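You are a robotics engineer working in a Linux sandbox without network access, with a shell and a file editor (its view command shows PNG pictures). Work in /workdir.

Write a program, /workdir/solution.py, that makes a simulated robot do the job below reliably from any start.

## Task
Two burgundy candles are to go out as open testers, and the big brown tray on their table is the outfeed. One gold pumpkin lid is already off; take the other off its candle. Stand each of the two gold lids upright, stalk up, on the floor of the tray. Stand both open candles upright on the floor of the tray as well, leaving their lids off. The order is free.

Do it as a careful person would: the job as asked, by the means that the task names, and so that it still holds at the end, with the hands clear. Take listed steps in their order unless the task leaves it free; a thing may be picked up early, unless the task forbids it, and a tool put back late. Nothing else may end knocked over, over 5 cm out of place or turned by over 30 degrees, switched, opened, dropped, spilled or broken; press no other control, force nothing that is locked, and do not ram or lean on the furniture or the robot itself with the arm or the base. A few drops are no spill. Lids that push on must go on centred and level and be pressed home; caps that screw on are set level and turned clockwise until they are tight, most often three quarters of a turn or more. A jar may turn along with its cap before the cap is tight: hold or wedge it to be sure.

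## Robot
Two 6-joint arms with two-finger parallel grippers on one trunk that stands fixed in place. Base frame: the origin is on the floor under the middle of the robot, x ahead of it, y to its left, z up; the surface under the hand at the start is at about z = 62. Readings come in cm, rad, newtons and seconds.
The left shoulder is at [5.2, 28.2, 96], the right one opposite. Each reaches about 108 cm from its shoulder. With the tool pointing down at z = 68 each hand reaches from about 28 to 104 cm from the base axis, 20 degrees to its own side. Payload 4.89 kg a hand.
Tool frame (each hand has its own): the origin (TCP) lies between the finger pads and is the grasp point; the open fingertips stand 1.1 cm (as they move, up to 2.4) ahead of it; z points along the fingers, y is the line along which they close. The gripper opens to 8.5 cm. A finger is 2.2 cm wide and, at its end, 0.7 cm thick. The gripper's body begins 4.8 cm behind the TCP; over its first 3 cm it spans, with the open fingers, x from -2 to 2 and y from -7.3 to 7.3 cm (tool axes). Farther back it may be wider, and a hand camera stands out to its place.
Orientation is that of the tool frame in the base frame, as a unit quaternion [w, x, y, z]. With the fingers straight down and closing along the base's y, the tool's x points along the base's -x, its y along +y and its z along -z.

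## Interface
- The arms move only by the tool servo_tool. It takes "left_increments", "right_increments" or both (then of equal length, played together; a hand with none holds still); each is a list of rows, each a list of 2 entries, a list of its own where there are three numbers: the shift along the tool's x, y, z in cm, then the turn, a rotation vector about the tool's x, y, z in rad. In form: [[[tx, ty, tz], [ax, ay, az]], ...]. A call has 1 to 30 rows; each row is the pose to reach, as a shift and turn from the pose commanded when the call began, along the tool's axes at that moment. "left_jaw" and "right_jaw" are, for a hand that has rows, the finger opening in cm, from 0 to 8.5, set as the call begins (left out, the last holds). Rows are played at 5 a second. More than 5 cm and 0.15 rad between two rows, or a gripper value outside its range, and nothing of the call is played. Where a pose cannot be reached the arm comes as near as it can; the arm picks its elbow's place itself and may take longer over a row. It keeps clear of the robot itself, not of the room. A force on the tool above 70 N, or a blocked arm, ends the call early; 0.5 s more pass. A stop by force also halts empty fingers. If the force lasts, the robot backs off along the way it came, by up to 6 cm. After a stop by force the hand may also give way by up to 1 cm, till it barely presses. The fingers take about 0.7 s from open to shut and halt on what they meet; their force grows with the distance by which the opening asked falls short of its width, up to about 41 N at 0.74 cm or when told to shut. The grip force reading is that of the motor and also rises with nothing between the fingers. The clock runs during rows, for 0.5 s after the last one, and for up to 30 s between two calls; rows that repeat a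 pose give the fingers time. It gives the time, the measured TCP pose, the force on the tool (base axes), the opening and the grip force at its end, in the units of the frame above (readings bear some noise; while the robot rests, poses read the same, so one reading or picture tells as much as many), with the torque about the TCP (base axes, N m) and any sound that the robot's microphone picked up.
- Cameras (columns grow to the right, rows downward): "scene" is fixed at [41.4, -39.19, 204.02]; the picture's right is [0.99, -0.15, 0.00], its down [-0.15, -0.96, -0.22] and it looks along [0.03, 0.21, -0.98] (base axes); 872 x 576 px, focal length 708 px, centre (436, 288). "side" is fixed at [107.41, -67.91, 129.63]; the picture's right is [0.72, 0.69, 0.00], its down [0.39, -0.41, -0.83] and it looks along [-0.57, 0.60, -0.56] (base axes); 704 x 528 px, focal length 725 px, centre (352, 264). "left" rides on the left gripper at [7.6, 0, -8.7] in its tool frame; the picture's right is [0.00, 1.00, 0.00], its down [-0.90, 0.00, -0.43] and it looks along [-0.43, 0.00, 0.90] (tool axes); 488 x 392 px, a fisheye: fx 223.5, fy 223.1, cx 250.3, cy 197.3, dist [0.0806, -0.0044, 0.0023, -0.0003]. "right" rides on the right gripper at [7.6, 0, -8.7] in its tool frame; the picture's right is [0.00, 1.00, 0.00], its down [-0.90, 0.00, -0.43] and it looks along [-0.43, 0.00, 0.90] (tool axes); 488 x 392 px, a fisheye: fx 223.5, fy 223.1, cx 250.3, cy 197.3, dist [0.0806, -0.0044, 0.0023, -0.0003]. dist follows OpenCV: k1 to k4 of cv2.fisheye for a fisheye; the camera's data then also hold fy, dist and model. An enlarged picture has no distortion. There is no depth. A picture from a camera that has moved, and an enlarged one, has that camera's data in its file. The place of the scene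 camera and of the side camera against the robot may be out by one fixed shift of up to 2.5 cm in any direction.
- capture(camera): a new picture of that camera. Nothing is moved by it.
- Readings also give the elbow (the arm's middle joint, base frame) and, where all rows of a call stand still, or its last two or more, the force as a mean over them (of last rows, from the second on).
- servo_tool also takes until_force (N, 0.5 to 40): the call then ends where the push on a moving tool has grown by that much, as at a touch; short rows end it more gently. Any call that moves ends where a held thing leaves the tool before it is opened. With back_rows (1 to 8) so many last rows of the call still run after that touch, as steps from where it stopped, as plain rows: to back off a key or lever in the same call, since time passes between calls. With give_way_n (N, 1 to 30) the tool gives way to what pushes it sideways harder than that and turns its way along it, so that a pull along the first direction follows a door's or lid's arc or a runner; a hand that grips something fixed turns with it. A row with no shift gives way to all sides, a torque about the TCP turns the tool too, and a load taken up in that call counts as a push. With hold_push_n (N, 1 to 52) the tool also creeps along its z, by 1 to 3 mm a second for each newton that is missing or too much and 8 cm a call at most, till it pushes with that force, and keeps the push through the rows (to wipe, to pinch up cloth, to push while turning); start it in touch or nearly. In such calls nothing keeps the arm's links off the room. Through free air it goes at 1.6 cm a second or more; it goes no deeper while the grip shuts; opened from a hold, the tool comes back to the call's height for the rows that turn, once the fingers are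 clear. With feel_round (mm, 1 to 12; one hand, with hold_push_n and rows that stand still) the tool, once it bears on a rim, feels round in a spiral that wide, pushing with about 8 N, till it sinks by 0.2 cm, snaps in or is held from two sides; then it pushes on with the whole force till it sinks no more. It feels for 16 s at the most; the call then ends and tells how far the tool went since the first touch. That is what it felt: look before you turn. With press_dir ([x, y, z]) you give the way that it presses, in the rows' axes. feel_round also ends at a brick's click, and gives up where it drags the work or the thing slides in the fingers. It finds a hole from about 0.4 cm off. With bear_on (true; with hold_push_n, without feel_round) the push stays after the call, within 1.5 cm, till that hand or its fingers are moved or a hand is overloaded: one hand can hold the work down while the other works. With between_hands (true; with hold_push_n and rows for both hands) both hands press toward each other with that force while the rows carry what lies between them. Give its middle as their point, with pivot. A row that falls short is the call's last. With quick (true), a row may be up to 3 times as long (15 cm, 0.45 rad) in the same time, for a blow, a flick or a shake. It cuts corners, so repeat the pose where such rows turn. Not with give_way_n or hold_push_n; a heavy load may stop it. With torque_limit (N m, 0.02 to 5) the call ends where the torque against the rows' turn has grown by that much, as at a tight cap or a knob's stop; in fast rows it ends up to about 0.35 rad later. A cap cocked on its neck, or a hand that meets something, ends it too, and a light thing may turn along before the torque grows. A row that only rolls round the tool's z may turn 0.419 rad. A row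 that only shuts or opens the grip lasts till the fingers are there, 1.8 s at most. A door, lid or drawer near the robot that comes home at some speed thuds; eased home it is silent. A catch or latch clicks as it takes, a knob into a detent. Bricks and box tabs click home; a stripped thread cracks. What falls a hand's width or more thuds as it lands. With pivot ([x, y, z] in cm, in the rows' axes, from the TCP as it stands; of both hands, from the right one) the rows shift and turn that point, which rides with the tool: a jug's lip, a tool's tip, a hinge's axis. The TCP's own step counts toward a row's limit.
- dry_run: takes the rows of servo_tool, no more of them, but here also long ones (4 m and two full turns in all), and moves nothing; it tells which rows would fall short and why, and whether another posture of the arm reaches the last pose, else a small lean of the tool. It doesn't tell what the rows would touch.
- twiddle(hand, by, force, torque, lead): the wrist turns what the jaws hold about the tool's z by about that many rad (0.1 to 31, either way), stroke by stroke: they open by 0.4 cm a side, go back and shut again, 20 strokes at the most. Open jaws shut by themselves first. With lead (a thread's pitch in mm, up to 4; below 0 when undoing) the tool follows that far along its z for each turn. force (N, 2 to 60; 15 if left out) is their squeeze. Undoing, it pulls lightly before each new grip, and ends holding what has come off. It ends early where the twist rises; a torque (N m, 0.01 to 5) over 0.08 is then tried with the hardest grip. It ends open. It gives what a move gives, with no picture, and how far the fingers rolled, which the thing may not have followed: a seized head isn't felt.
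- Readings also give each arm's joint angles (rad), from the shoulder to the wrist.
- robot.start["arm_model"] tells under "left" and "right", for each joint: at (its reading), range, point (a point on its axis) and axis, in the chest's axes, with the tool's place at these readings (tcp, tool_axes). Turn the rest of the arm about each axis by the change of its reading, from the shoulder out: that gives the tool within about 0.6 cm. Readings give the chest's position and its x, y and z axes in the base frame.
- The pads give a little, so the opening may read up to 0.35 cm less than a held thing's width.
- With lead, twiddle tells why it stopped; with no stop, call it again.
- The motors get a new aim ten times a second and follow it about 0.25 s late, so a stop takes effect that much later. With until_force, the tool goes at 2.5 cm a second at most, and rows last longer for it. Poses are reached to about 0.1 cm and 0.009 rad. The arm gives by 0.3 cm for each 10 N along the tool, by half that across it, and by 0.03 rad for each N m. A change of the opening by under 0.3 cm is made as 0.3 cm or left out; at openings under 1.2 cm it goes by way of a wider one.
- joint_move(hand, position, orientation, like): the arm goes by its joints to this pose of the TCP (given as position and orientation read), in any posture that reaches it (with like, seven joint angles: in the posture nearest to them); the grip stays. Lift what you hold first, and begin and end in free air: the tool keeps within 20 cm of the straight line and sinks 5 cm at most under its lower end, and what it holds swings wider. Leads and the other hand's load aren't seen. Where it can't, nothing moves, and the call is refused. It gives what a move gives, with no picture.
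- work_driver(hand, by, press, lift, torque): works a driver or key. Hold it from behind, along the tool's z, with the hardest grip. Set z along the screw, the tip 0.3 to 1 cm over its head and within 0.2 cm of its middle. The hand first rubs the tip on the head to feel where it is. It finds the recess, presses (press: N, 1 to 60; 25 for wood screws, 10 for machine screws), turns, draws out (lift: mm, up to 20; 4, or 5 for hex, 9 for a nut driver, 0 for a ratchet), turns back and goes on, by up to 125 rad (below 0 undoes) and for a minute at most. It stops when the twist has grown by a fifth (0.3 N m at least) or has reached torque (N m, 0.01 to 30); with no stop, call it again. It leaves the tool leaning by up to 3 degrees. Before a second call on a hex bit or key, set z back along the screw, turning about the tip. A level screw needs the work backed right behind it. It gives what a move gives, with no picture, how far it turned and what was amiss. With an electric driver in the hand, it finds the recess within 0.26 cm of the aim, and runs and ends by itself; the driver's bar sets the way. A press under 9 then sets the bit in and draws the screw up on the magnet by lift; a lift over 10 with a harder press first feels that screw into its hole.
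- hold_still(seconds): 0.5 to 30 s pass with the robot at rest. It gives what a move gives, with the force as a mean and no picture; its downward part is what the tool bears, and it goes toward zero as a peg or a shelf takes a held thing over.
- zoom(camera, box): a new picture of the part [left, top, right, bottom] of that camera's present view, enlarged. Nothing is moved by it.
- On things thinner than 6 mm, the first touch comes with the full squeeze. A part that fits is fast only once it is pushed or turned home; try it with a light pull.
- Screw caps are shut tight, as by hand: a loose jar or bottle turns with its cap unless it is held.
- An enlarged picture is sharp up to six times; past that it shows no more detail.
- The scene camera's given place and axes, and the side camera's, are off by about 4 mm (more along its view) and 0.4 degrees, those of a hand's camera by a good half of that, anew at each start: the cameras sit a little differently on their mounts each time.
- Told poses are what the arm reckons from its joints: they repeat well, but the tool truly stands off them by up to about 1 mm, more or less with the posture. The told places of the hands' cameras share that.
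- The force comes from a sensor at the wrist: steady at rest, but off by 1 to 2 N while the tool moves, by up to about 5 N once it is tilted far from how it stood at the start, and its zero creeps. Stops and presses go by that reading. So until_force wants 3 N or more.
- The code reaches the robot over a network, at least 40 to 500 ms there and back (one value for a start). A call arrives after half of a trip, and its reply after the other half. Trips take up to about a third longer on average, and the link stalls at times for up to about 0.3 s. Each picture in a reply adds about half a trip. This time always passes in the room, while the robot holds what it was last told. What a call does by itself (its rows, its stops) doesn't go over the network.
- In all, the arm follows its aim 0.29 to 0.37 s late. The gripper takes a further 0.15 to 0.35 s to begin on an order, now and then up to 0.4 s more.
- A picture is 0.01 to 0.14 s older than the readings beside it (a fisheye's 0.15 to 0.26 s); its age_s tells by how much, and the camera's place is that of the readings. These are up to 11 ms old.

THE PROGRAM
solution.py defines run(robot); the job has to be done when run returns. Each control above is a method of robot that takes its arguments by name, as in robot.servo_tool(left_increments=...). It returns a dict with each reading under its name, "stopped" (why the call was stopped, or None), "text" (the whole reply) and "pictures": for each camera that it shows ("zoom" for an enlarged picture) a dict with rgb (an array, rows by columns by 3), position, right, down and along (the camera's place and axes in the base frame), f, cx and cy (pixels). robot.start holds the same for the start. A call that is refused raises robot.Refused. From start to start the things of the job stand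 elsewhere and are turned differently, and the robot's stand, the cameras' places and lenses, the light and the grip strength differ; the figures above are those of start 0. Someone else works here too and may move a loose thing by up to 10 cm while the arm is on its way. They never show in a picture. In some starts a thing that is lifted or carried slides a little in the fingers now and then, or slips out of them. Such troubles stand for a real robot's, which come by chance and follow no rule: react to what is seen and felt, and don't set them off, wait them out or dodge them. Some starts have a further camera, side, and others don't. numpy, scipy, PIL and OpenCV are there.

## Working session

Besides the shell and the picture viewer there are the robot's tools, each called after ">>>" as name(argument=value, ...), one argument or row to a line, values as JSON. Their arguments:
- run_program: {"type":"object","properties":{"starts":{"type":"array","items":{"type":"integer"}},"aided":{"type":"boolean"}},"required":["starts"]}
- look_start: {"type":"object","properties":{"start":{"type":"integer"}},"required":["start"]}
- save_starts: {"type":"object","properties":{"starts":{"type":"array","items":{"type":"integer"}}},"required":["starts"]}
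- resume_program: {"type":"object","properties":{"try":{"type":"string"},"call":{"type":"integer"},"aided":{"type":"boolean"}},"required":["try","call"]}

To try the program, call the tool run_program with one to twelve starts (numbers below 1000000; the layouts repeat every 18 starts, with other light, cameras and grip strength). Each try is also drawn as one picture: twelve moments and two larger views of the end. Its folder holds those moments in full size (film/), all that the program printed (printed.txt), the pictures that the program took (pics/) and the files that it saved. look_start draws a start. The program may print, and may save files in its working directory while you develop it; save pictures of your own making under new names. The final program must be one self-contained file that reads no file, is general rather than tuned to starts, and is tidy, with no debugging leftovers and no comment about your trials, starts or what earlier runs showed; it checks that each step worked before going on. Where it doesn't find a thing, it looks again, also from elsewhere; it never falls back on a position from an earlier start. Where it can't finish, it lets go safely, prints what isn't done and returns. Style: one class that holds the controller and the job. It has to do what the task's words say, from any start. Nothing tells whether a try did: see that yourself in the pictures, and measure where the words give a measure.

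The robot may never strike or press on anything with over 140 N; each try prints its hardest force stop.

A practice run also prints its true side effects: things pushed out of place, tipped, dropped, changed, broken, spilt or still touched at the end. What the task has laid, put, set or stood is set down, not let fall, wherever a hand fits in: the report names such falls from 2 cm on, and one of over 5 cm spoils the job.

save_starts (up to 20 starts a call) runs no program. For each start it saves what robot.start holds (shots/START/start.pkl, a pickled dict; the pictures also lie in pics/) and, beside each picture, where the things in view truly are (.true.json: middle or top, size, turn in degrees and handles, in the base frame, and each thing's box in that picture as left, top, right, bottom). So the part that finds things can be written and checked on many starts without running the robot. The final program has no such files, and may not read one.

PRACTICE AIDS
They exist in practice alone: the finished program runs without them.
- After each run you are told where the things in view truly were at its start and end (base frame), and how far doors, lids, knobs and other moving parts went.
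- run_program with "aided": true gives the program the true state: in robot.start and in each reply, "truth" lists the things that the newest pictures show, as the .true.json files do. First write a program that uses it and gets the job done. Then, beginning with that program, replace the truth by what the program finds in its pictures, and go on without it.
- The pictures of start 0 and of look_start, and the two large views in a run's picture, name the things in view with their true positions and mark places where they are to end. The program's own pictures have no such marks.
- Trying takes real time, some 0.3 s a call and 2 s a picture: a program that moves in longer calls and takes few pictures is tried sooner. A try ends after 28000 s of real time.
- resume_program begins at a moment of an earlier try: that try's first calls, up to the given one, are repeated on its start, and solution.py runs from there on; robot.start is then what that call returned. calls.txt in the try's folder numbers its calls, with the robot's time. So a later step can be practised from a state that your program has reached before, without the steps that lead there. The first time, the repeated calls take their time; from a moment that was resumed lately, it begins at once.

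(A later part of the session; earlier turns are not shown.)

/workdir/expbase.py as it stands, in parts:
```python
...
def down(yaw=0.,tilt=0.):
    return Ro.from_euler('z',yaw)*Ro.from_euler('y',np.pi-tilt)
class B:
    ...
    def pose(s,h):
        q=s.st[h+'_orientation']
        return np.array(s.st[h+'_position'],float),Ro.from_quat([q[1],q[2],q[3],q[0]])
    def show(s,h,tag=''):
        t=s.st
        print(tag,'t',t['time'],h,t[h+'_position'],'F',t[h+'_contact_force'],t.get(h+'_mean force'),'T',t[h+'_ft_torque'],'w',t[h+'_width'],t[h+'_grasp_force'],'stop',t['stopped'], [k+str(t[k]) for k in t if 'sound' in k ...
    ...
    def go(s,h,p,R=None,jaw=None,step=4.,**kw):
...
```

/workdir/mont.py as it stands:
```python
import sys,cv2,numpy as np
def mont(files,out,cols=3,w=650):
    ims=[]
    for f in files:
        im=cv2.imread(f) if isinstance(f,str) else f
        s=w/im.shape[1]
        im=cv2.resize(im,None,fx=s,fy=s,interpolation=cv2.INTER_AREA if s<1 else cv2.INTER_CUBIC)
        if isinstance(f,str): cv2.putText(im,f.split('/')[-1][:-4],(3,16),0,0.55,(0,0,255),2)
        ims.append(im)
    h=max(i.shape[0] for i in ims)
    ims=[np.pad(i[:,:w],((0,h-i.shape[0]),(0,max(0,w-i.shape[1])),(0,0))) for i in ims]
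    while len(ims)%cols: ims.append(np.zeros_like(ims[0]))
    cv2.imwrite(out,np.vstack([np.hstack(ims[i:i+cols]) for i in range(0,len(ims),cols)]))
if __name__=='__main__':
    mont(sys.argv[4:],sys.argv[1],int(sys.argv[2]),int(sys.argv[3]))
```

```bash
cd /workdir; cat expbase.py - > solution.py <<'E'
def run(robot):
    b=B(robot)
    b.go('left',[62,28,112],down(0,-0.1)); b.show('left')
    b.go('right',[62,-28,112],down(0,-0.1)); b.show('right')
    robot.capture(camera='left'); robot.capture(camera='right'); robot.capture(camera='scene'); robot.capture(camera='side')
    b.go('left',[30,76,108],down(1.2)); b.show('left'); print(b.st['left_joint angles'])
    robot.capture(camera='left')
    h='right'
    b.go(h,[55,-35,85],down())
    def dry(p,R):
        p0,R0=b.pose(h)
        d=R0.inv().apply(np.array(p)-p0); w=(R0.inv()*R).as_rotvec()
        o=robot.dry_run(**{h+'_increments':[[list(d),list(w)]]})
        return o['text'][20:150]
    for y in [-75,-60,-42,-30,-15,0,20]:
        for yaw in [0,1.57]:
            for x in [24,28,32,36,40,44]:
                t=dry([x,y,69],down(yaw))
                if 'reach' in t and 'short' not in t or t=='' or t=='h': print(y,yaw,x,'ok',round(np.hypot(x-6,y+42),1)); break
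                last=t
            else: print(y,yaw,'none')
            if x>24: print('      ',last)
    for r in [90,91,92,93]:
        print(r,dry([6+r*np.cos(.5),-42+r*np.sin(.5),69],down(.35)))
    b.go('right',[30,-76,108],down(-1.2)); b.show('right'); print(b.st['right_joint angles'])
    robot.capture(camera='right'); robot.capture(camera='scene'); robot.capture(camera='side')
    b.go('right',[40,-60,108],down(-1.57,0.7)); robot.capture(camera='right')
E
```

```text
(no output)
```

>>> run_program(
  starts=[5],
  aided=true,
)

```text
start 5: the program ran to its end; ended at 27 s after 48 calls; force stops 0; side effects: none; picture: runs/004_start5/film.png
truly, at the start (base frame, cm): gold pumpkin lid middle [50.0, 39.8, 65.5], turned -180.0 degrees; upper left wreath tray top [52.4, -20.0, 62.4], turned 43.0 degrees; burgundy candle middle [74.9, 43.5, 65.9], turned 175.0 degrees; gold pumpkin lid middle [74.9, 43.5, 73.4], turned 175.0 degrees; burgundy candle middle [31.7, 26.5, 65.9], turned 144.0 degrees; kraft wreath tray middle [52.5, -19.9, 67.2], turned 44.0 degrees
truly, at the end (base frame, cm): gold pumpkin lid middle [50.0, 39.8, 65.5], turned -180.0 degrees; upper left wreath tray top [52.4, -20.0, 62.4], turned 43.0 degrees; burgundy candle middle [74.9, 43.5, 65.9], turned 175.0 degrees; gold pumpkin lid middle [74.9, 43.5, 73.4], turned 175.0 degrees; burgundy candle middle [31.7, 26.5, 65.9], turned 144.0 degrees
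 t 2.8 left [62.02, 27.96, 111.99] F [-0.5, 0.0, 0.3] None T [-0.03, -0.08, -0.02] w 8.51 0.1 stop None []
 t 6.6 right [61.99, -28.03, 112.08] F [0.0, 0.4, -0.3] None T [-0.07, 0.0, 0.0] w 8.51 0.0 stop None []
 t 12.4 left [30.06, 76.11, 108.03] F [0.7, -0.7, 0.2] None T [0.09, 0.08, 0.01] w 8.51 0.1 stop None []
[-1.283, -0.218, 0.0, 1.923, 1.7, 1.571, -0.087]
-75 0 24 ok 37.6
-75 1.57 24 ok 37.6
-60 0 28 ok 28.4
       l short: row 1 (row 1: the arm would meet the robot's body; short by 10.7 cm and 0.0 rad; no clear posture reaches the last pose f
-60 1.57 28 ok 28.4
       l short: row 1 (row 1: the arm would meet the robot's body; short by 10.7 cm and 0.384 rad; no clear posture reaches the last pose
-42 0 36 ok 30.0
       l short: row 1 (row 1: the arm would meet the robot's body; short by 3.2 cm and 0.0 rad; no clear posture reaches the last pose fr
-42 1.57 36 ok 30.0
       l short: row 1 (row 1: the arm would meet the robot's body; short by 3.2 cm and 0.175 rad; no clear posture reaches the last pose 
-30 0 32 ok 28.6
       l short: row 1 (row 1: the arm would meet the robot's body; short by 4.8 cm and 0.0 rad; no clear posture reaches the last pose fr
-30 1.57 32 ok 28.6
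       l short: row 1 (row 1: the arm would meet the robot's body; short by 4.9 cm and 0.244 rad; another posture of the arm reaches the 
-15 0 28 ok 34.8
       l short: row 1 (row 1: the arm would meet the robot's body; short by 2.4 cm and 0.0 rad; no clear posture reaches the last pose fr
-15 1.57 24 ok 32.4
0 0 28 ok 47.4
       l short: row 1 (row 1: the arm would meet the robot's body; short by 2.8 cm and 0.0 rad; no clear posture reaches the last pose fr
0 1.57 24 ok 45.7
20 0 28 ok 65.8
       l short: row 1 (row 1: the arm would meet the robot's body; short by 3.5 cm and 0.0 rad; no clear posture reaches the last pose fr
20 1.57 24 ok 64.6
90 h
91 h
92 h
93 l short: row 1 (row 1: joint 3 at its end (1 is at the shoulder); short by 0.4 cm and 0.0 rad; no clear posture reaches the last p
 t 23.9 right [29.94, -76.05, 107.84] F [0.0, 0.1, 0.0] None T [0.0, 0.01, 0.0] w 8.51 0.1 stop None []
[-1.283, -0.22, 0.0, 1.929, 1.705, 1.574, -0.082]
```

```bash
cd /workdir; python3 mont.py my/m.png 3 620 $(ls runs/004_start5/pics/*.png | grep -v 000_)
```

```text
(no output)
```

View /workdir/my/m.png

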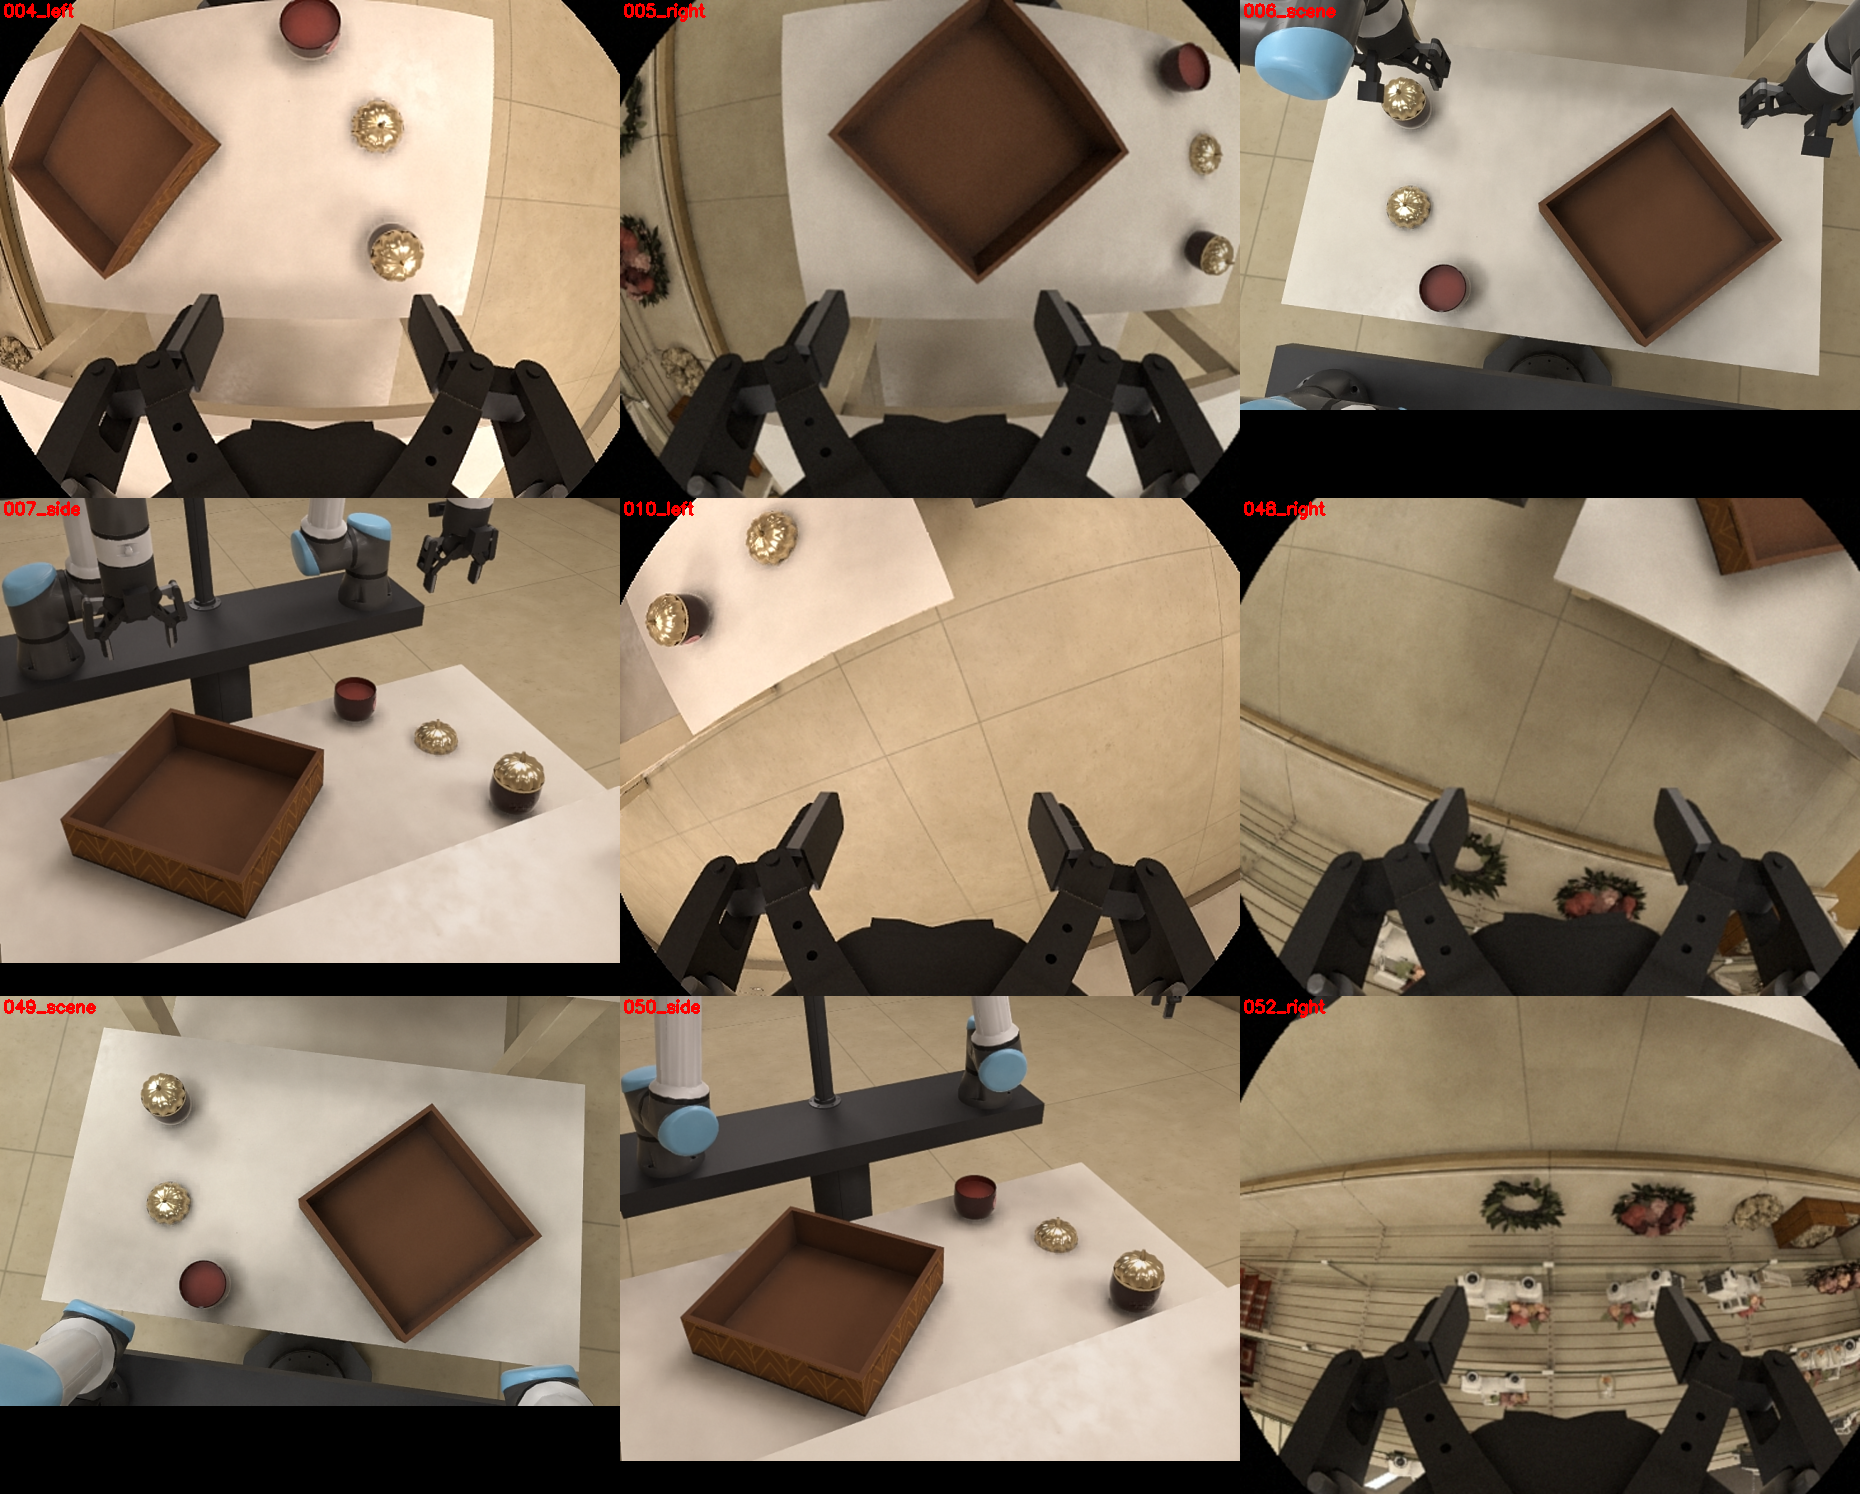

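```bash
cd /workdir; mkdir -p src; cat > src/head.py <<'E'
"""Stand two open candles and their two pumpkin lids on the floor of the brown tray.

Both hand cameras survey the table. Each thing is then sighted again from close by,
picked (a lid by its stalk, a candle by a pinch on its wall) and lowered into a free
quarter of the tray until it is felt to stand. What no single arm can bring to the tray
is passed on by way of a bare spot of the table. Units: cm, rad, N, in the base frame.
"""
from itertools import permutations
from types import SimpleNamespace

import cv2
import numpy as np
from scipy.spatial import Delaunay
from scipy.spatial.transform import Rotation

UP = np.array([0.0, 0.0, 1.0])
SIDES = {"left": 1, "right": -1}

# The table and the tray.
TABLE_Z = 62.0
TRAY_FLOOR = 0.4
TRAY_HEIGHT = 10.5
TRAY_HALF = 19.5
TRAY_WALL = 1.5

# The things. pinch_radius and pinch_z place the TCP from the middle of the foot; jaw is
# the opening for the approach and held the range of openings that a good grip gives.
RADIUS = 5.4
KINDS = {
    "lid": SimpleNamespace(height=7.0, pinch_radius=0.0, pinch_z=6.7, jaw=4.0,
                           held=(1.0, 2.6), pitches=(0, 8, 16, 24, 30), rolls=(0,)),
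    "candle": SimpleNamespace(height=7.8, pinch_radius=5.1, pinch_z=8.65, jaw=3.0,
                              held=(0.15, 1.0), pitches=(0, 8, 16), rolls=(0, -6, 6)),
}

# The arms: base axis (x, |y|), shoulder height, links, and the limits of easy reach.
ARM_BASE = (6.0, 42.0)
SHOULDER_Z = 96.0
WRIST_OFFSET = 13.4
WRIST_LINK = 10.0
TOOL_LENGTH = 24.2
MAX_STRETCH = 80.3
MIN_RADIUS = 32.0
TRUNK_X = 17.5

# The hand in its tool frame: fingertip reach, and spheres (x, y, z, radius) round it.
TIP_AHEAD = 2.35
FINGER_HALF = 1.1
HAND_SPHERES = np.array([
    [0, 2.2, 1.3, 1.2], [0, -2.2, 1.3, 1.2], [0, 4.0, -2.8, 1.6], [0, -4.0, -2.8, 1.6],
    [0, 5.7, -7.0, 1.8], [0, -5.7, -7.0, 1.8], [8.2, 0, -9.8, 3.0], [-5.0, 0, -11.0, 3.0]])

TRAVEL_Z = TABLE_Z + 22.0
PARK = ((34.0, 74.0, 105.0), 1.15)
STATIONS = ((64.0, 22.0, -36.0, 121.0), (78.0, 10.0, -50.0, 112.0), (48.0, 38.0, -18.0, 116.0))
MAX_TRANSFERS = 20


class CandleJob:
    """Controller and job. A step that fails its check raises RuntimeError."""

    def __init__(self, robot):
        self.robot = robot
        self.state = robot.start
        self.things = []
        self.tray = None
        self.load = None

E
cat > src/motion.py <<'E'
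    # ------------------------------------------------------------------ motion

    @staticmethod
    def attitude(yaw, pitch=0.0, roll=0.0):
        """Fingers down, turned by yaw; pitch leans the fingertips away from the camera."""
        angles = np.stack(np.broadcast_arrays(yaw, np.pi - pitch, roll), axis=-1)
        return Rotation.from_euler("ZYX", angles)

    @staticmethod
    def arm_base(hand):
        return np.array([ARM_BASE[0], SIDES[hand] * ARM_BASE[1]])

    def pose(self, hand):
        w, x, y, z = self.state[hand + "_orientation"]
        return np.array(self.state[hand + "_position"], float), Rotation.from_quat([x, y, z, w])

    def path(self, hand, position, rotation, shares):
        """Poses along a straight line that bends outward where it nears the arm's base."""
        start, start_rotation = self.pose(hand)
        base = self.arm_base(hand)
        points = start + np.outer(shares, position - start)
        nearest = min(38.0, np.linalg.norm(start[:2] - base), np.linalg.norm(position[:2] - base))
        radii = np.linalg.norm(points[:, :2] - base, axis=1, keepdims=True)
        points[:, :2] = base + (points[:, :2] - base) * np.maximum(1.0, nearest / radii)
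        begin, end = (self.angles_of(r) for r in (start_rotation, rotation))
        return points, self.attitude(*(begin + np.outer(shares, end - begin)).T)

    @staticmethod
    def angles_of(rotation):
        """Yaw, pitch and roll as attitude() takes them."""
        yaw, pitch, roll = (rotation * Rotation.from_euler("y", -np.pi)).as_euler("ZYX")
        return np.array([yaw, -pitch, -roll])

    def play(self, paths, jaw=None, **options):
        """Send poses to the arms; tell whether they were all played."""
        count = len(next(iter(paths.values()))[0])
        for first in range(0, count, 30):
            call = dict(options)
            for hand, (points, rotations) in paths.items():
                start, start_rotation = self.pose(hand)
                shifts = start_rotation.inv().apply(points[first:first + 30] - start)
                turns = (start_rotation.inv() * rotations[first:first + 30]).as_rotvec()
                call[hand + "_increments"] = np.stack([shifts, turns], axis=1).tolist()
                if jaw is not None:
                    call[hand + "_jaw"] = jaw
            self.state = self.robot.servo_tool(**call)
            if self.state["stopped"]:
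                return False
        return True

    def move(self, goals, step=4.0, jaw=None):
        """Ease hands through free air to their goals, {hand: (position, rotation)}."""
        rows = 0.0
        for hand, goal in goals.items():
            points, rotations = self.path(hand, *goal, np.linspace(0, 1, 21))
            rows = max(rows, 20 * np.linalg.norm(np.diff(points, axis=0), axis=1).max() / step,
                       20 * (rotations[:-1].inv() * rotations[1:]).magnitude().max() / 0.125)
        if rows < 0.03 and jaw is None:
            return
        shares = np.linspace(0, 1, max(3, int(np.ceil(1.5 * rows))) + 1)[1:]
        shares = shares ** 2 * (3 - 2 * shares)
        if not self.play({h: self.path(h, *goal, shares) for h, goal in goals.items()}, jaw):
            raise RuntimeError(f"a move was stopped ({self.state['stopped']})")
        for hand, (position, _) in goals.items():
            if np.linalg.norm(self.pose(hand)[0] - position) > 1.0:
                raise RuntimeError(f"the {hand} hand did not reach its goal")

    def move_to_height(self, hand, z, step=3.0):
        position, rotation = self.pose(hand)
        self.move({hand: (np.append(position[:2], z), rotation)}, step)

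    def feel_down(self, hand, position, rotation, step, force=4.0):
        """Creep toward a pose; tell whether the hand was stopped on the way."""
        rows = max(2, int(np.ceil(np.linalg.norm(position - self.pose(hand)[0]) / step)))
        path = self.path(hand, position, rotation, np.linspace(0, 1, rows + 1)[1:])
        return not self.play({hand: path}, until_force=force)

    def set_jaw(self, hand, opening):
        still = [[[0, 0, 0], [0, 0, 0]]] * 4
        self.state = self.robot.servo_tool(**{hand + "_increments": still, hand + "_jaw": opening})

    def park(self, hand):
        (x, y, z), yaw = PARK
        side = SIDES[hand]
        self.move({hand: (np.array([x, side * y, z]), self.attitude(side * yaw))})

E
cat > src/plan.py <<'E'
    # ---------------------------------------------------------------- planning

    @staticmethod
    def to_tray(tray, xy):
        """Points of the base frame in the frame of a tray (x, y, yaw)."""
        c, s = np.cos(tray[2]), np.sin(tray[2])
        return (np.asarray(xy) - tray[:2]) @ np.array([[c, -s], [s, c]])

    @staticmethod
    def from_tray(tray, uv):
        c, s = np.cos(tray[2]), np.sin(tray[2])
        return np.asarray(uv) @ np.array([[c, s], [-s, c]]) + tray[:2]

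    def in_tray(self, xy):
        return np.abs(self.to_tray(self.tray, xy)).max() < TRAY_HALF - TRAY_WALL

    def ground(self, xy):
        return TABLE_Z + TRAY_FLOOR * self.in_tray(xy)

    def lid_on(self, thing):
        """Whether another thing stands on this one."""
        return any(other.foot > thing.foot + 4 and np.linalg.norm(other.xy - thing.xy) < RADIUS
                   for other in self.things)

    def tool_pose(self, kind, xy, foot, side, yaw, pitch, roll=0.0):
        """TCP pose that pinches a thing; side is that of the tool's y on which the pinch lies."""
        spec = KINDS[kind]
        rotation = self.attitude(yaw, pitch, roll)
        across = np.stack([-np.sin(yaw), np.cos(yaw)], axis=-1)
        flat = xy + across * spec.pinch_radius * np.asarray(side)[..., None]
        flat = flat - 1.3 * rotation.apply(UP)[..., :2]
        z = foot + spec.pinch_z - TIP_AHEAD * (1 - np.cos(pitch)) + FINGER_HALF * np.sin(pitch)
        return np.concatenate([flat, np.asarray(z)[..., None]], axis=-1), rotation

    def arm_strain(self, hand, positions, rotations, yaws):
        """Cost of tool poses for an arm; infinite where it cannot take them with ease."""
        axes = rotations.apply(UP)
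        wrists = positions - TOOL_LENGTH * axes
        out = wrists[:, :2] - self.arm_base(hand)
        radius = np.maximum(np.linalg.norm(out, axis=1), WRIST_OFFSET)
        heading = np.arctan2(out[:, 1], out[:, 0]) + SIDES[hand] * np.arcsin(WRIST_OFFSET / radius)
        lean = np.arctan2(axes[:, 0] * np.cos(heading) + axes[:, 1] * np.sin(heading), -axes[:, 2])
        stretch = np.hypot(np.sqrt(radius ** 2 - WRIST_OFFSET ** 2) - WRIST_LINK * np.cos(lean),
                           wrists[:, 2] - WRIST_LINK * np.sin(lean) - SHOULDER_Z)
        twist = np.abs(yaws - heading)
        cost = 0.5 * np.maximum(stretch - 76, 0) + 0.2 * np.maximum(40 - radius, 0) + 0.5 * twist
        return np.where((stretch < MAX_STRETCH) & (radius > MIN_RADIUS) & (twist < 2.4), cost, np.inf)

    def crowding(self, positions, rotations, thing):
        """Cost of how near a hand that handles this thing comes to all else."""
        centres = positions[:, None] + np.einsum("nij,kj->nki", rotations.as_matrix(), HAND_SPHERES[:, :3])
        flat, z = centres[..., :2], centres[..., 2]
        to_wall = np.abs(np.abs(self.to_tray(self.tray, flat)).max(axis=-1) - TRAY_HALF + TRAY_WALL / 2)
        solids = [(to_wall - TRAY_WALL / 2, TABLE_Z + TRAY_HEIGHT)]
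        for other in self.things:
            if other is not thing:
                to_axis = np.linalg.norm(flat - other.xy, axis=-1)
                solids.append((to_axis - 1.0, other.foot + KINDS[other.kind].height))
                solids.append((to_axis - RADIUS, other.foot + (4.2 if other.kind == "lid" else 7.8)))
        gaps = [np.hypot(np.maximum(beside, 0), np.maximum(z - top, 0)) for beside, top in solids]
        # Furniture may stand close behind the farthest thing on the table.
        far_x = max([self.tray[0] + TRAY_HALF] + [other.xy[0] + 11.0 for other in self.things])
        gaps += [far_x - flat[..., 0], flat[..., 0] - TRUNK_X]
        gap = (np.min(gaps, axis=0) - HAND_SPHERES[:, 3]).min(axis=1)
        return np.where(gap > 0.6, 2.0 * np.maximum(2.5 - gap, 0), np.inf)

    def pinch_costs(self, hand, thing, xy, foot, side, yaw, pitch, roll):
        """Costs of pinch poses, each with the way up from it to the travelling height."""
        positions, rotations = self.tool_pose(thing.kind, xy, foot, side, yaw, pitch, roll)
        raised = positions * [1, 1, 0] + UP * TRAVEL_Z
        return (self.crowding(positions, rotations, thing) + 0.5 * np.abs(yaw)
                + np.maximum(self.arm_strain(hand, positions, rotations, yaw),
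                             self.arm_strain(hand, raised, rotations, yaw)))

    def grips(self, hand, thing, xy=None):
        """The best way to pick a thing for each side and pitch of the pinch."""
        spec = KINDS[thing.kind]
        xy, foot = (thing.xy, thing.foot) if xy is None else (xy, TABLE_Z)
        yaws, rolls = (np.radians(a).ravel() for a in np.meshgrid(np.arange(-100, 101, 10), spec.rolls))
        found = []
        for side in (1, -1) if spec.pinch_radius else (1,):
            for pitch in np.radians(spec.pitches):
                pitches = np.full(len(yaws), pitch)
                costs = self.pinch_costs(hand, thing, xy, foot, side, yaws, pitches, rolls)
                costs += 60 * np.abs(rolls) + (40 if spec.pinch_radius else 20) * pitch
                costs[rolls * side < 0] = np.inf
                best = costs.argmin()
                if np.isfinite(costs[best]):
                    found.append(SimpleNamespace(hand=hand, side=side, pitch=pitch, yaw=yaws[best],
                                                 roll=rolls[best], cost=costs[best]))
        return found

    def landing(self, grip, thing, spots, spot_costs):
        """The best of some spots at which to set down a thing in this grip."""
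        index, yaws = (a.ravel() for a in np.meshgrid(np.arange(len(spots)), np.radians(np.arange(-100, 101, 10))))
        feet = np.array([self.ground(spot) for spot in spots])
        costs = spot_costs[index] + 0.2 * np.abs(yaws - grip.yaw) + self.pinch_costs(
            grip.hand, thing, spots[index], feet[index], grip.side, yaws, np.full(len(yaws), grip.pitch), 0.0)
        best = costs.argmin()
        return SimpleNamespace(grip=grip, xy=spots[index[best]], yaw=yaws[best], cost=grip.cost + costs[best])

    def tray_spots(self, thing, quarter):
        """Spots in a quarter (sign, sign) of the tray, with a cost that is infinite if taken."""
        uv = np.array([(u, v) for u in (7.0, 8.0, 10.0) for v in (7.0, 8.0, 10.0)])
        spots = self.from_tray(self.tray, uv * quarter)
        costs = 0.5 * np.abs(uv - 8.0).sum(axis=1)
        return spots, np.where(self.room(spots, thing) > 1.8, costs, np.inf)

    def room(self, spots, thing):
        """Gap between this thing, were it at these spots, and the nearest other one."""
        gaps = [np.linalg.norm(spots - other.xy, axis=1) - 2 * RADIUS
                for other in self.things if other is not thing]
        return np.min(gaps, axis=0, initial=np.inf)

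    def best_landing(self, grips, thing, spots, costs):
        plans = [self.landing(grip, thing, spots, costs) for grip in grips]
        return min((p for p in plans if np.isfinite(p.cost)), key=lambda p: p.cost, default=None)

    def into_tray(self, thing, grips, quarter):
        plan = self.best_landing(grips, thing, *self.tray_spots(thing, quarter))
        if plan:
            plan.quarter = quarter
        return plan

    def by_way_of_table(self, thing, grips, quarter):
        """A first leg to a bare spot of the table from which the quarter can be reached."""
        spots = self.table_spots[self.room(self.table_spots, thing) > 4.0]
        spots = spots[np.abs(self.to_tray(self.tray, spots)).max(axis=1) > TRAY_HALF + RADIUS + 4.0]
        spots = spots[np.linalg.norm(spots - thing.xy, axis=1) > 5.0]
        if not len(spots):
            return None
        costs = 0.1 * np.linalg.norm(spots - [60.0, 0.0], axis=1) + np.maximum(10 - self.room(spots, thing), 0)
        for _ in range(4):
            plan = self.best_landing(grips, thing, spots, costs)
            if plan is None:
                break
            onward = [grip for hand in SIDES for grip in self.grips(hand, thing, plan.xy)]
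            last = self.into_tray(thing, onward, quarter)
            if last:
                plan.cost += last.cost + 15.0
                plan.quarter = None
                return plan
            costs[np.linalg.norm(spots - plan.xy, axis=1) < 8.0] = np.inf
        return None

    def next_transfer(self):
        """Share out the free quarters and give the first thing to move, with its plan."""
        waiting = [t for t in self.things if not self.in_tray(t.xy) or t.foot > TABLE_Z + 4]
        quarters = [(1, 1), (1, -1), (-1, 1), (-1, -1)]
        if sum(np.isfinite(self.tray_spots(None, q)[1]).any() for q in quarters) < len(waiting):
            waiting += [t for t in self.things if self.in_tray(t.xy) and t.foot < TABLE_Z + 4
                        and np.abs(self.to_tray(self.tray, t.xy)).min() < 6.0]
        waiting.sort(key=lambda t: (not self.in_tray(t.xy), -round(t.foot), t.kind != "lid"))
        plans = []
        for thing in waiting:
            grips = [grip for hand in SIDES for grip in self.grips(hand, thing)]
            row = []
            for quarter in quarters:
                plan = self.into_tray(thing, grips, quarter)
                if plan is None or plan.cost > 20.0:
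                    ways = [p for p in (plan, self.by_way_of_table(thing, grips, quarter)) if p]
                    plan = min(ways, key=lambda p: p.cost, default=None)
                row.append(plan)
            plans.append(row)
        share = min(permutations(range(4), len(waiting)),
                    key=lambda s: sum(row[q].cost if row[q] else 1000.0 for row, q in zip(plans, s)))
        for thing, row, q in zip(waiting, plans, share):
            if row[q] and not self.lid_on(thing):
                return thing, row[q]
        return None, None

E
cat > plantest.py <<'E'
import json,glob,time,sys
src=''.join(open(f'src/{n}.py').read() for n in ['head','motion','plan'])
exec(src)
def truth(s):
    seen={}
    for f in glob.glob(f'shots/{s}/pics/*.true.json'):
        for t in json.load(open(f))['things']: seen[(t['name'],tuple(t.get('centre',t.get('top'))))]=t
    return list(seen.values())
def sim(s,rng=None,verbose=True):
    j=CandleJob(SimpleNamespace(start={}))
    for t in truth(s):
        if t['name'].startswith('upper'): j.tray=np.array([*t['top'][:2],np.radians(t['yaw'])])
        elif 'tray' not in t['name']: j.things.append(SimpleNamespace(kind=t['name'].split()[-1],xy=np.array(t['centre'][:2]),foot=t['foot_top_z'][0]))
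    grid=np.mgrid[30:100:3.,-90:70:3.].reshape(2,-1).T
    j.table_spots=grid[Delaunay([t.xy for t in j.things]+[j.tray[:2]],qhull_options='QJ').find_simplex(grid)>=0]
    out=[]
    t0=time.time()
    for k in range(12):
        th,p=j.next_transfer()
        if th is None: break
        g=p.grip
        out.append(f"{th.kind[0]}{th.xy.round().astype(int).tolist()} {g.hand[0]} s{g.side} y{np.degrees(g.yaw):.0f} p{np.degrees(g.pitch):.0f} r{np.degrees(g.roll):.0f} ->{'T' if p.quarter else 'RELAY'}{p.xy.round().astype(int).tolist()} y{np.degrees(p.yaw):.0f} c{p.cost:.0f}")
        th.xy=p.xy; th.foot=j.ground(p.xy)
    ok=all(j.in_tray(t.xy) for t in j.things)
    print(s,'OK' if ok else 'FAIL',f'{time.time()-t0:.1f}s',' | '.join(out))
if __name__=='__main__':
    r=CandleJob.attitude(0.3,0.2,0.1); print(CandleJob.angles_of(r), r.apply(UP), CandleJob.attitude(0,0,0.1).apply(UP))
    for s in range(18): sim(s)
E
python3 plantest.py
```

```text
[0.3 0.2 0.1] [ 0.21835066 -0.03695701 -0.97517033] [ 1.21852867e-16 -9.98334166e-02 -9.95004165e-01]
0 OK 2.0s l[66, 3] r s1 y0 p0 r0 ->T[69, -24] y0 c0 | l[52, 30] l s1 y0 p0 r0 ->T[53, -27] y0 c0 | c[66, 3] r s1 y0 p0 r0 ->T[56, -42] y0 c0 | c[43, 13] r s1 y0 p0 r0 ->T[72, -40] y10 c1
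1 OK 3.8s l[89, -1] r s1 y20 p8 r0 ->T[81, -33] y0 c5 | l[50, 19] r s1 y0 p0 r0 ->T[78, -48] y0 c1 | c[89, -1] r s-1 y-40 p0 r0 ->T[66, -29] y0 c2 | c[37, -4] r s1 y0 p0 r0 ->T[62, -45] y10 c1
2 OK 3.0s l[92, 14] l s1 y0 p0 r0 ->T[37, -29] y0 c3 | l[55, 21] r s1 y0 p0 r0 ->T[53, -31] y0 c0 | c[92, 14] l s1 y40 p0 r0 ->T[35, -45] y0 c2 | c[57, -5] r s1 y0 p0 r0 ->T[51, -47] y0 c0
3 OK 2.2s l[65, 21] r s1 y0 p0 r0 ->T[58, -30] y0 c0 | l[55, 45] l s1 y0 p0 r0 ->T[55, -14] y0 c1 | c[65, 21] l s1 y0 p0 r0 ->T[43, -34] y0 c0 | c[44, 31] l s-1 y0 p0 r0 ->T[39, -18] y-10 c1
4 OK 6.1s l[93, 19] l s1 y0 p16 r0 ->T[62, -38] y-50 c12 | l[55, 31] r s1 y0 p0 r0 ->T[73, -59] y0 c2 | c[93, 19] l s1 y40 p0 r0 ->RELAY[60, 21] y0 c19 | c[60, 21] r s1 y20 p0 r0 ->T[58, -54] y0 c1 | c[69, 0] r s-1 y10 p0 r0 ->T[78, -44] y-20 c0
5 OK 3.2s l[75, 44] l s1 y0 p0 r0 ->T[53, -9] y0 c0 | l[50, 40] l s1 y0 p0 r0 ->T[64, -20] y0 c0 | c[75, 44] l s1 y0 p0 r0 ->T[41, -20] y-10 c1 | c[32, 26] r s1 y0 p0 r0 ->T[52, -31] y0 c1
6 OK 2.8s l[53, -39] r s1 y-10 p0 r0 ->T[41, -84] y-10 c1 | l[63, -7] r s1 y0 p0 r0 ->T[52, -73] y0 c1 | c[53, -39] r s1 y0 p0 r0 ->T[29, -73] y-60 c1 | c[41, -1] r s-1 y30 p0 r0 ->T[40, -62] y0 c1
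7 OK 3.1s l[96, 22] l s1 y0 p8 r0 ->T[82, -2] y0 c4 | l[60, 40] l s1 y0 p0 r0 ->T[67, -5] y0 c0 | c[96, 22] l s1 y60 p0 r0 ->T[70, -20] y0 c2 | c[39, 19] r s1 y0 p0 r0 ->T[86, -17] y10 c1
8 OK 1.2s l[57, 24] l s1 y0 p0 r0 ->T[59, -17] y0 c0 | l[41, 30] r s1 y0 p0 r0 ->T[56, -39] y0 c1 | c[57, 24] r s1 y30 p0 r0 ->T[69, -29] y30 c1 | c[57, 10] r s-1 y0 p0 r0 ->T[46, -27] y0 c0
9 OK 1.6s l[72, 22] l s1 y0 p0 r0 ->T[62, -27] y0 c3 | l[55, 31] r s1 y40 p0 r0 ->T[72, -49] y0 c2 | c[72, 22] r s-1 y-20 p0 r0 ->T[78, -34] y-20 c2 | c[60, 1] r s1 y0 p0 r0 ->T[58, -43] y0 c0
10 OK 2.9s l[74, 28] l s1 y0 p0 r0 ->T[45, -32] y0 c0 | l[46, 25] r s1 y0 p0 r0 ->T[61, -35] y0 c0 | c[74, 28] l s1 y0 p0 r0 ->T[42, -46] y10 c3 | c[64, 2] r s1 y0 p0 r0 ->T[57, -51] y0 c0
11 OK 3.5s l[95, -8] r s1 y10 p16 r0 ->T[93, -40] y0 c7 | l[55, 8] r s1 y0 p0 r0 ->T[76, -55] y0 c0 | c[95, -8] r s-1 y-60 p0 r0 ->T[77, -39] y-10 c4 | c[43, -9] r s1 y0 p0 r0 ->T[92, -56] y0 c0
12 OK 2.9s l[87, 8] l s1 y-10 p8 r0 ->T[80, -16] y-30 c6 | l[68, 30] l s1 y0 p0 r0 ->T[67, -25] y0 c3 | c[87, 8] r s-1 y-60 p0 r0 ->T[90, -28] y-30 c4 | c[45, 20] r s1 y0 p0 r0 ->T[78, -38] y0 c0
13 OK 2.6s l[74, 6] r s1 y0 p0 r0 ->T[61, -34] y0 c0 | l[55, 16] r s1 y0 p0 r0 ->T[77, -51] y0 c0 | c[74, 6] r s1 y10 p0 r0 ->T[61, -50] y0 c0 | c[46, -14] r s-1 y0 p0 r0 ->T[77, -35] y0 c0
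14 OK 2.9s l[85, 3] r s1 y20 p8 r0 ->T[89, -32] y0 c4 | l[60, 21] r s1 y0 p0 r0 ->T[82, -46] y0 c0 | c[85, 3] r s-1 y-40 p0 r0 ->T[75, -24] y0 c1 | c[41, 5] r s1 y0 p0 r0 ->T[67, -39] y0 c0
15 OK 7.2s l[70, 41] l s1 y10 p8 r0 ->T[60, -35] y-40 c5 | l[55, 40] r s1 y50 p16 r0 ->T[76, -34] y0 c8 | c[70, 41] l s-1 y0 p0 r0 ->RELAY[60, 0] y0 c16 | c[60, 0] r s1 y0 p0 r0 ->T[77, -50] y0 c0 | c[38, 14] r s1 y0 p0 r0 ->T[61, -51] y0 c1
16 OK 2.6s l[68, 23] l s1 y0 p0 r0 ->T[65, -16] y0 c0 | l[44, 35] r s1 y0 p0 r0 ->T[58, -30] y0 c0 | c[68, 23] r s-1 y0 p0 r0 ->T[80, -23] y-20 c1 | c[36, 19] r s1 y0 p0 r0 ->T[73, -37] y0 c1
17 OK 6.9s l[95, 23] l s1 y0 p16 r0 ->T[72, -26] y-30 c11 | l[60, 37] r s1 y50 p16 r0 ->T[89, -32] y0 c7 | c[95, 23] l s1 y50 p0 r0 ->RELAY[72, 9] y0 c18 | c[72, 9] r s1 y10 p0 r0 ->T[69, -42] y0 c0 | c[53, 0] r s1 y0 p0 r0 ->T[84, -47] y0 c0
```

```bash
cd /workdir; cat > src/job.py <<'E'
    # --------------------------------------------------------------------- job

    def weight(self, hand):
        """Downward force on a hand at rest."""
        self.state = self.robot.hold_still(seconds=0.6)
        return -self.state[hand + "_mean force"][2]

    def check_held(self, hand, thing):
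        low, high = KINDS[thing.kind].held
        if not low < self.state[hand + "_width"] < high:
            raise RuntimeError(f"the {thing.kind} is not in the fingers")

    def approach(self, thing, grip):
        """Bring the open fingers just over a thing; False if it now stands elsewhere."""
        hand, spec = grip.hand, KINDS[thing.kind]
        planned = thing.xy
        lift = None
        for _ in range(5):
            position, rotation = self.tool_pose(thing.kind, thing.xy, thing.foot, grip.side,
                                                grip.yaw, grip.pitch, grip.roll)
            position[2] = TRAVEL_Z if lift is None else position[2] + lift
            self.move({hand: (position, rotation)}, jaw=spec.jaw)
            shift = self.sight(hand, thing)
            if np.linalg.norm(thing.xy - planned) > 2.0:
                return False
            if lift is not None and shift < 0.5:
                return True
            lift = 4.5
        raise RuntimeError(f"the {thing.kind} does not keep its place")

    def pick(self, thing, grip):
        hand = grip.hand
        position, rotation = self.tool_pose(thing.kind, thing.xy, thing.foot, grip.side,
                                            grip.yaw, grip.pitch, grip.roll)
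        self.move({hand: (np.append(position[:2], self.pose(hand)[0][2]), rotation)})
        empty = self.weight(hand)
        if self.feel_down(hand, position, rotation, step=0.4):
            touch = self.pose(hand)[0][2]
            if touch > position[2] + 0.6:
                raise RuntimeError(f"the fingers met something above the {thing.kind}")
            self.move_to_height(hand, touch + 0.25)
        self.set_jaw(hand, 0.0)
        self.load = SimpleNamespace(hand=hand, thing=thing, empty=empty)
        self.check_held(hand, thing)
        self.move_to_height(hand, position[2] + 1.2, step=0.5)
        self.load.weight = self.weight(hand) - empty
        self.check_held(hand, thing)

    def carry(self, thing, plan):
        """Lift the held thing clear of all that is on its way and bring it over its spot."""
        grip = plan.grip
        position, rotation = self.tool_pose(thing.kind, plan.xy, self.ground(plan.xy), grip.side,
                                            plan.yaw, grip.pitch)
        way = np.linspace(thing.xy, plan.xy, 40)
        tops = [TABLE_Z + TRAY_HEIGHT, thing.foot] + [
            other.foot + KINDS[other.kind].height for other in self.things
            if other is not thing and np.linalg.norm(way - other.xy, axis=1).min() < 2 * RADIUS + 8.0]
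        position[2] += max(tops) + 2.8 - self.ground(plan.xy)
        self.move_to_height(grip.hand, max(position[2], self.pose(grip.hand)[0][2]))
        self.move({grip.hand: (position, rotation)}, step=3.5)
        self.check_held(grip.hand, thing)

    def set_down(self, thing, plan):
        """Lower the held thing until it stands, let go and rise."""
        grip, hand = plan.grip, plan.grip.hand
        position, rotation = self.tool_pose(thing.kind, plan.xy, self.ground(plan.xy), grip.side,
                                            plan.yaw, grip.pitch)
        touched = (self.feel_down(hand, position + 1.6 * UP, rotation, step=0.5, force=5.0)
                   or self.feel_down(hand, position - 1.0 * UP, rotation, step=0.2))
        self.check_held(hand, thing)
        if not touched or self.pose(hand)[0][2] > position[2] + 2.0:
            raise RuntimeError(f"the {thing.kind} did not come to stand at the expected height")
        self.release(hand, thing)
        thing.xy, thing.foot = plan.xy, self.ground(plan.xy)

    def release(self, hand, thing):
        for _ in range(4):
            if self.weight(hand) - self.load.empty < 1.5:
                break
            self.move_to_height(hand, self.pose(hand)[0][2] - 0.15)
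        self.set_jaw(hand, KINDS[thing.kind].jaw)
        self.load = None
        self.move_to_height(hand, TRAVEL_Z)

    def transfer(self, thing, plan):
        hand = plan.grip.hand
        self.park("left" if hand == "right" else "right")
        if not self.approach(thing, plan.grip):
            return
        self.pick(thing, plan.grip)
        self.carry(thing, plan)
        self.check_tray(hand)
        self.set_down(thing, plan)
        self.sight(hand, thing)

    def recover(self):
        """After a setback: let go, and raise both hands."""
        self.load = None
        for hand in SIDES:
            if self.pose(hand)[0][2] < TRAVEL_Z + 5:
                self.set_jaw(hand, 3.5)
                self.move_to_height(hand, TRAVEL_Z + 5)

    def undone(self):
        return [t for t in self.things if not self.in_tray(t.xy) or t.foot > TABLE_Z + 4]

    def run(self):
        fresh = False
        self.survey()
        for _ in range(MAX_TRANSFERS):
            try:
                if not self.undone():
                    self.survey()
                    if not self.undone():
                        print("Done.")
                        return
                thing, plan = self.next_transfer()
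                if thing is None:
                    break
                self.transfer(thing, plan)
            except RuntimeError as setback:
                print("Setback:", setback)
                self.recover()
                self.survey()
        print("Not done")

    def take_station(self, station):
        x, left_y, right_y, z = station
        goals = {hand: (np.array([x, y, z]), self.attitude(0.0, -0.08))
                 for hand, y in (("left", left_y), ("right", right_y))}
        low = min(SIDES, key=lambda hand: self.pose(hand)[0][2])
        if abs(self.pose("left" if low == "right" else "right")[0][1]) > 70:
            self.move({low: goals[low]}, jaw=8.5)
        self.move(goals, jaw=8.5)

E
cat > src/aided.py <<'E'
    def snap(self, cam, tag):
        o = self.robot.capture(camera=cam)
        self.rec.append(dict(tag=tag, cam=cam, pic=o["pictures"][cam], truth=o["truth"],
                             state={k: v for k, v in self.state.items() if k not in ("pictures", "truth", "text", "arm_model")}))
        return o["truth"]

    def survey(self):
        self.take_station(STATIONS[0])
        seen = {}
        for cam in ("left", "right", "scene"):
            for t in self.snap(cam, "survey"):
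                seen[(t["name"], tuple(np.round(t.get("centre", t.get("top")))))] = t
        self.things = []
        for t in seen.values():
            if t["name"].startswith("upper"):
                self.tray = np.array([*t["top"][:2], np.radians(t["yaw"])])
            elif "tray" not in t["name"]:
                self.things.append(SimpleNamespace(kind=t["name"].split()[-1], xy=np.array(t["centre"][:2]), foot=t["foot_top_z"][0]))
                if t["tilt"] > 10: print("TILTED", t); raise KeyboardInterrupt
        if not hasattr(self, "table_spots"):
            grid = np.mgrid[30:100:3., -90:70:3.].reshape(2, -1).T
            self.table_spots = grid[Delaunay([t.xy for t in self.things] + [self.tray[:2]], qhull_options="QJ").find_simplex(grid) >= 0]

    def sight(self, hand, thing):
        ts = [t for t in self.snap(hand, "sight " + thing.kind) if t["name"].endswith(thing.kind)]
        t = min(ts, key=lambda t: np.linalg.norm(np.array(t["centre"][:2]) - thing.xy))
        shift = np.linalg.norm(np.array(t["centre"][:2]) - thing.xy)
        if shift > 1: print("MOVED", thing.kind, thing.xy, t["centre"], self.state["time"])
        thing.xy = np.array(t["centre"][:2])
        return shift

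    def check_tray(self, hand):
        for t in self.snap(hand, "tray"):
            if t["name"].startswith("upper") and np.linalg.norm(np.array(t["top"][:2]) - self.tray[:2]) > 1:
                print("TRAY MOVED", t)

E
cat > src/devtail.py <<'E'

class Spy:
    def __init__(s, robot):
        s.r = robot; s.start = robot.start; s.Refused = robot.Refused; s.log = open("log.txt", "w"); s.job = None; s.n = 0
    def __getattr__(s, name):
        def f(**kw):
            import inspect
            o = getattr(s.r, name)(**kw); s.n += 1
            who = ">".join(fr.function for fr in inspect.stack()[1:5][::-1] if fr.function not in ("run", "play", "transfer", "<module>"))
            hs = [h for h in SIDES if h + "_increments" in kw] or ([s.job.load.hand] if s.job.load else [])
            line = f"{s.n} {name} {who}"
            if "time" in o:
                line += f" t={o['time']}"
                for h in hs:
                    line += f" {h[0]}{o[h+'_position']} F{o.get(h+'_mean force', o[h+'_contact_force'])} w{o[h+'_width']} g{o[h+'_grasp_force']}"
                    near = [t for t in o.get("truth", []) if "tilt" in t and "tray" not in t["name"] and np.linalg.norm(np.array(t["centre"]) - o[h+"_position"]) < 12]
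                    for t in near: line += f" <{t['name'][0]} d{(np.array(t['centre']) - o[h+'_position']).round(1).tolist()} tilt{t['tilt']}>"
                if o["stopped"]: line += " STOP " + o["stopped"][:90]
                if "heard" in o: line += " HEARD " + str(o["heard"])
            s.log.write(line + "\n"); s.log.flush()
            return o
        return f

def run(robot):
    import pickle
    spy = Spy(robot)
    job = CandleJob(spy); job.rec = []; spy.job = job
    try:
        job.run()
    except KeyboardInterrupt:
        pass
    finally:
        pickle.dump(job.rec, open("rec.pkl", "wb"))
E
cat src/{head,motion,plan,job,aided,devtail}.py > solution.py
```

```text
(no output)
```

>>> run_program(
  starts=[0,4,11],
  aided=true,
)

```text
start 0: the program ran to its end; ended at 193 s after 93 calls; force stops 0; side effects: none; picture: runs/005_start0/film.png
truly, at the start (base frame, cm): gold pumpkin lid middle [51.8, 30.0, 65.5], turned -180.0 degrees; upper left wreath tray top [62.7, -33.1, 62.4], turned -170.0 degrees; burgundy candle middle [66.2, 3.0, 65.9], turned -130.0 degrees; gold pumpkin lid middle [66.2, 3.0, 73.4], turned -130.0 degrees; burgundy candle middle [42.6, 12.8, 65.9], turned 76.0 degrees; kraft wreath tray middle [62.6, -33.1, 67.2], turned -170.0 degrees
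truly, at the end (base frame, cm): gold pumpkin lid middle [53.4, -26.6, 65.9], turned -179.0 degrees; upper left wreath tray top [62.7, -33.1, 62.4], turned -170.0 degrees; burgundy candle middle [56.0, -42.3, 66.3], turned -132.0 degrees; gold pumpkin lid middle [69.2, -23.9, 65.9], turned -131.0 degrees; burgundy candle middle [71.7, -39.6, 66.3], turned 82.0 degrees
Done.

start 4: the program ran to its end; ended at 300 s after 126 calls; force stops 0; side effects: none; picture: runs/005_start4/film.png
truly, at the start (base frame, cm): gold pumpkin lid middle [55.0, 31.0, 65.5], turned -180.0 degrees; upper left wreath tray top [68.2, -48.9, 62.4], turned 160.0 degrees; burgundy candle middle [93.2, 18.7, 65.9], turned 35.0 degrees; gold pumpkin lid middle [93.2, 18.7, 73.4], turned 35.0 degrees; burgundy candle middle [69.2, 0.0, 65.9], turned 5.0 degrees; kraft wreath tray middle [68.1, -48.9, 67.2], turned 161.0 degrees
truly, at the end (base frame, cm): gold pumpkin lid middle [72.9, -59.2, 65.9], turned -179.0 degrees; upper left wreath tray top [68.2, -48.9, 62.4], turned 160.0 degrees; burgundy candle middle [58.3, -53.5, 66.3], turned -3.0 degrees; gold pumpkin lid middle [61.5, -37.9, 65.9], turned -15.0 degrees; burgundy candle middle [77.9, -44.0, 66.3], turned -20.0 degrees
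MOVED candle [93.2 18.7] [92.7, 24.9, 65.9] 132.5
Done.

start 11: the program ran to its end; ended at 227 s after 114 calls; force stops 0; side effects: none; picture: runs/005_start11/film.png
truly, at the start (base frame, cm): gold pumpkin lid middle [55.0, 7.7, 65.5], turned -180.0 degrees; upper left wreath tray top [84.1, -47.9, 62.4], turned 177.0 degrees; burgundy candle middle [95.1, -8.4, 65.9], turned 7.0 degrees; gold pumpkin lid middle [95.1, -8.4, 73.4], turned 7.0 degrees; burgundy candle middle [42.7, -9.0, 65.9], turned 59.0 degrees; kraft wreath tray middle [84.0, -47.9, 67.2], turned 178.0 degrees
truly, at the end (base frame, cm): gold pumpkin lid middle [75.6, -55.5, 65.9], turned 180.0 degrees; upper left wreath tray top [84.1, -47.9, 62.4], turned 177.0 degrees; burgundy candle middle [76.1, -39.7, 66.3], turned 62.0 degrees; gold pumpkin lid middle [92.6, -40.4, 65.9], turned -2.0 degrees; burgundy candle middle [91.8, -56.4, 66.3], turned 61.0 degrees
Setback: a move was stopped (stopped in row 1 (right hand): the held thing left the tool; the commanded pose is now the measured one)
Done.
```

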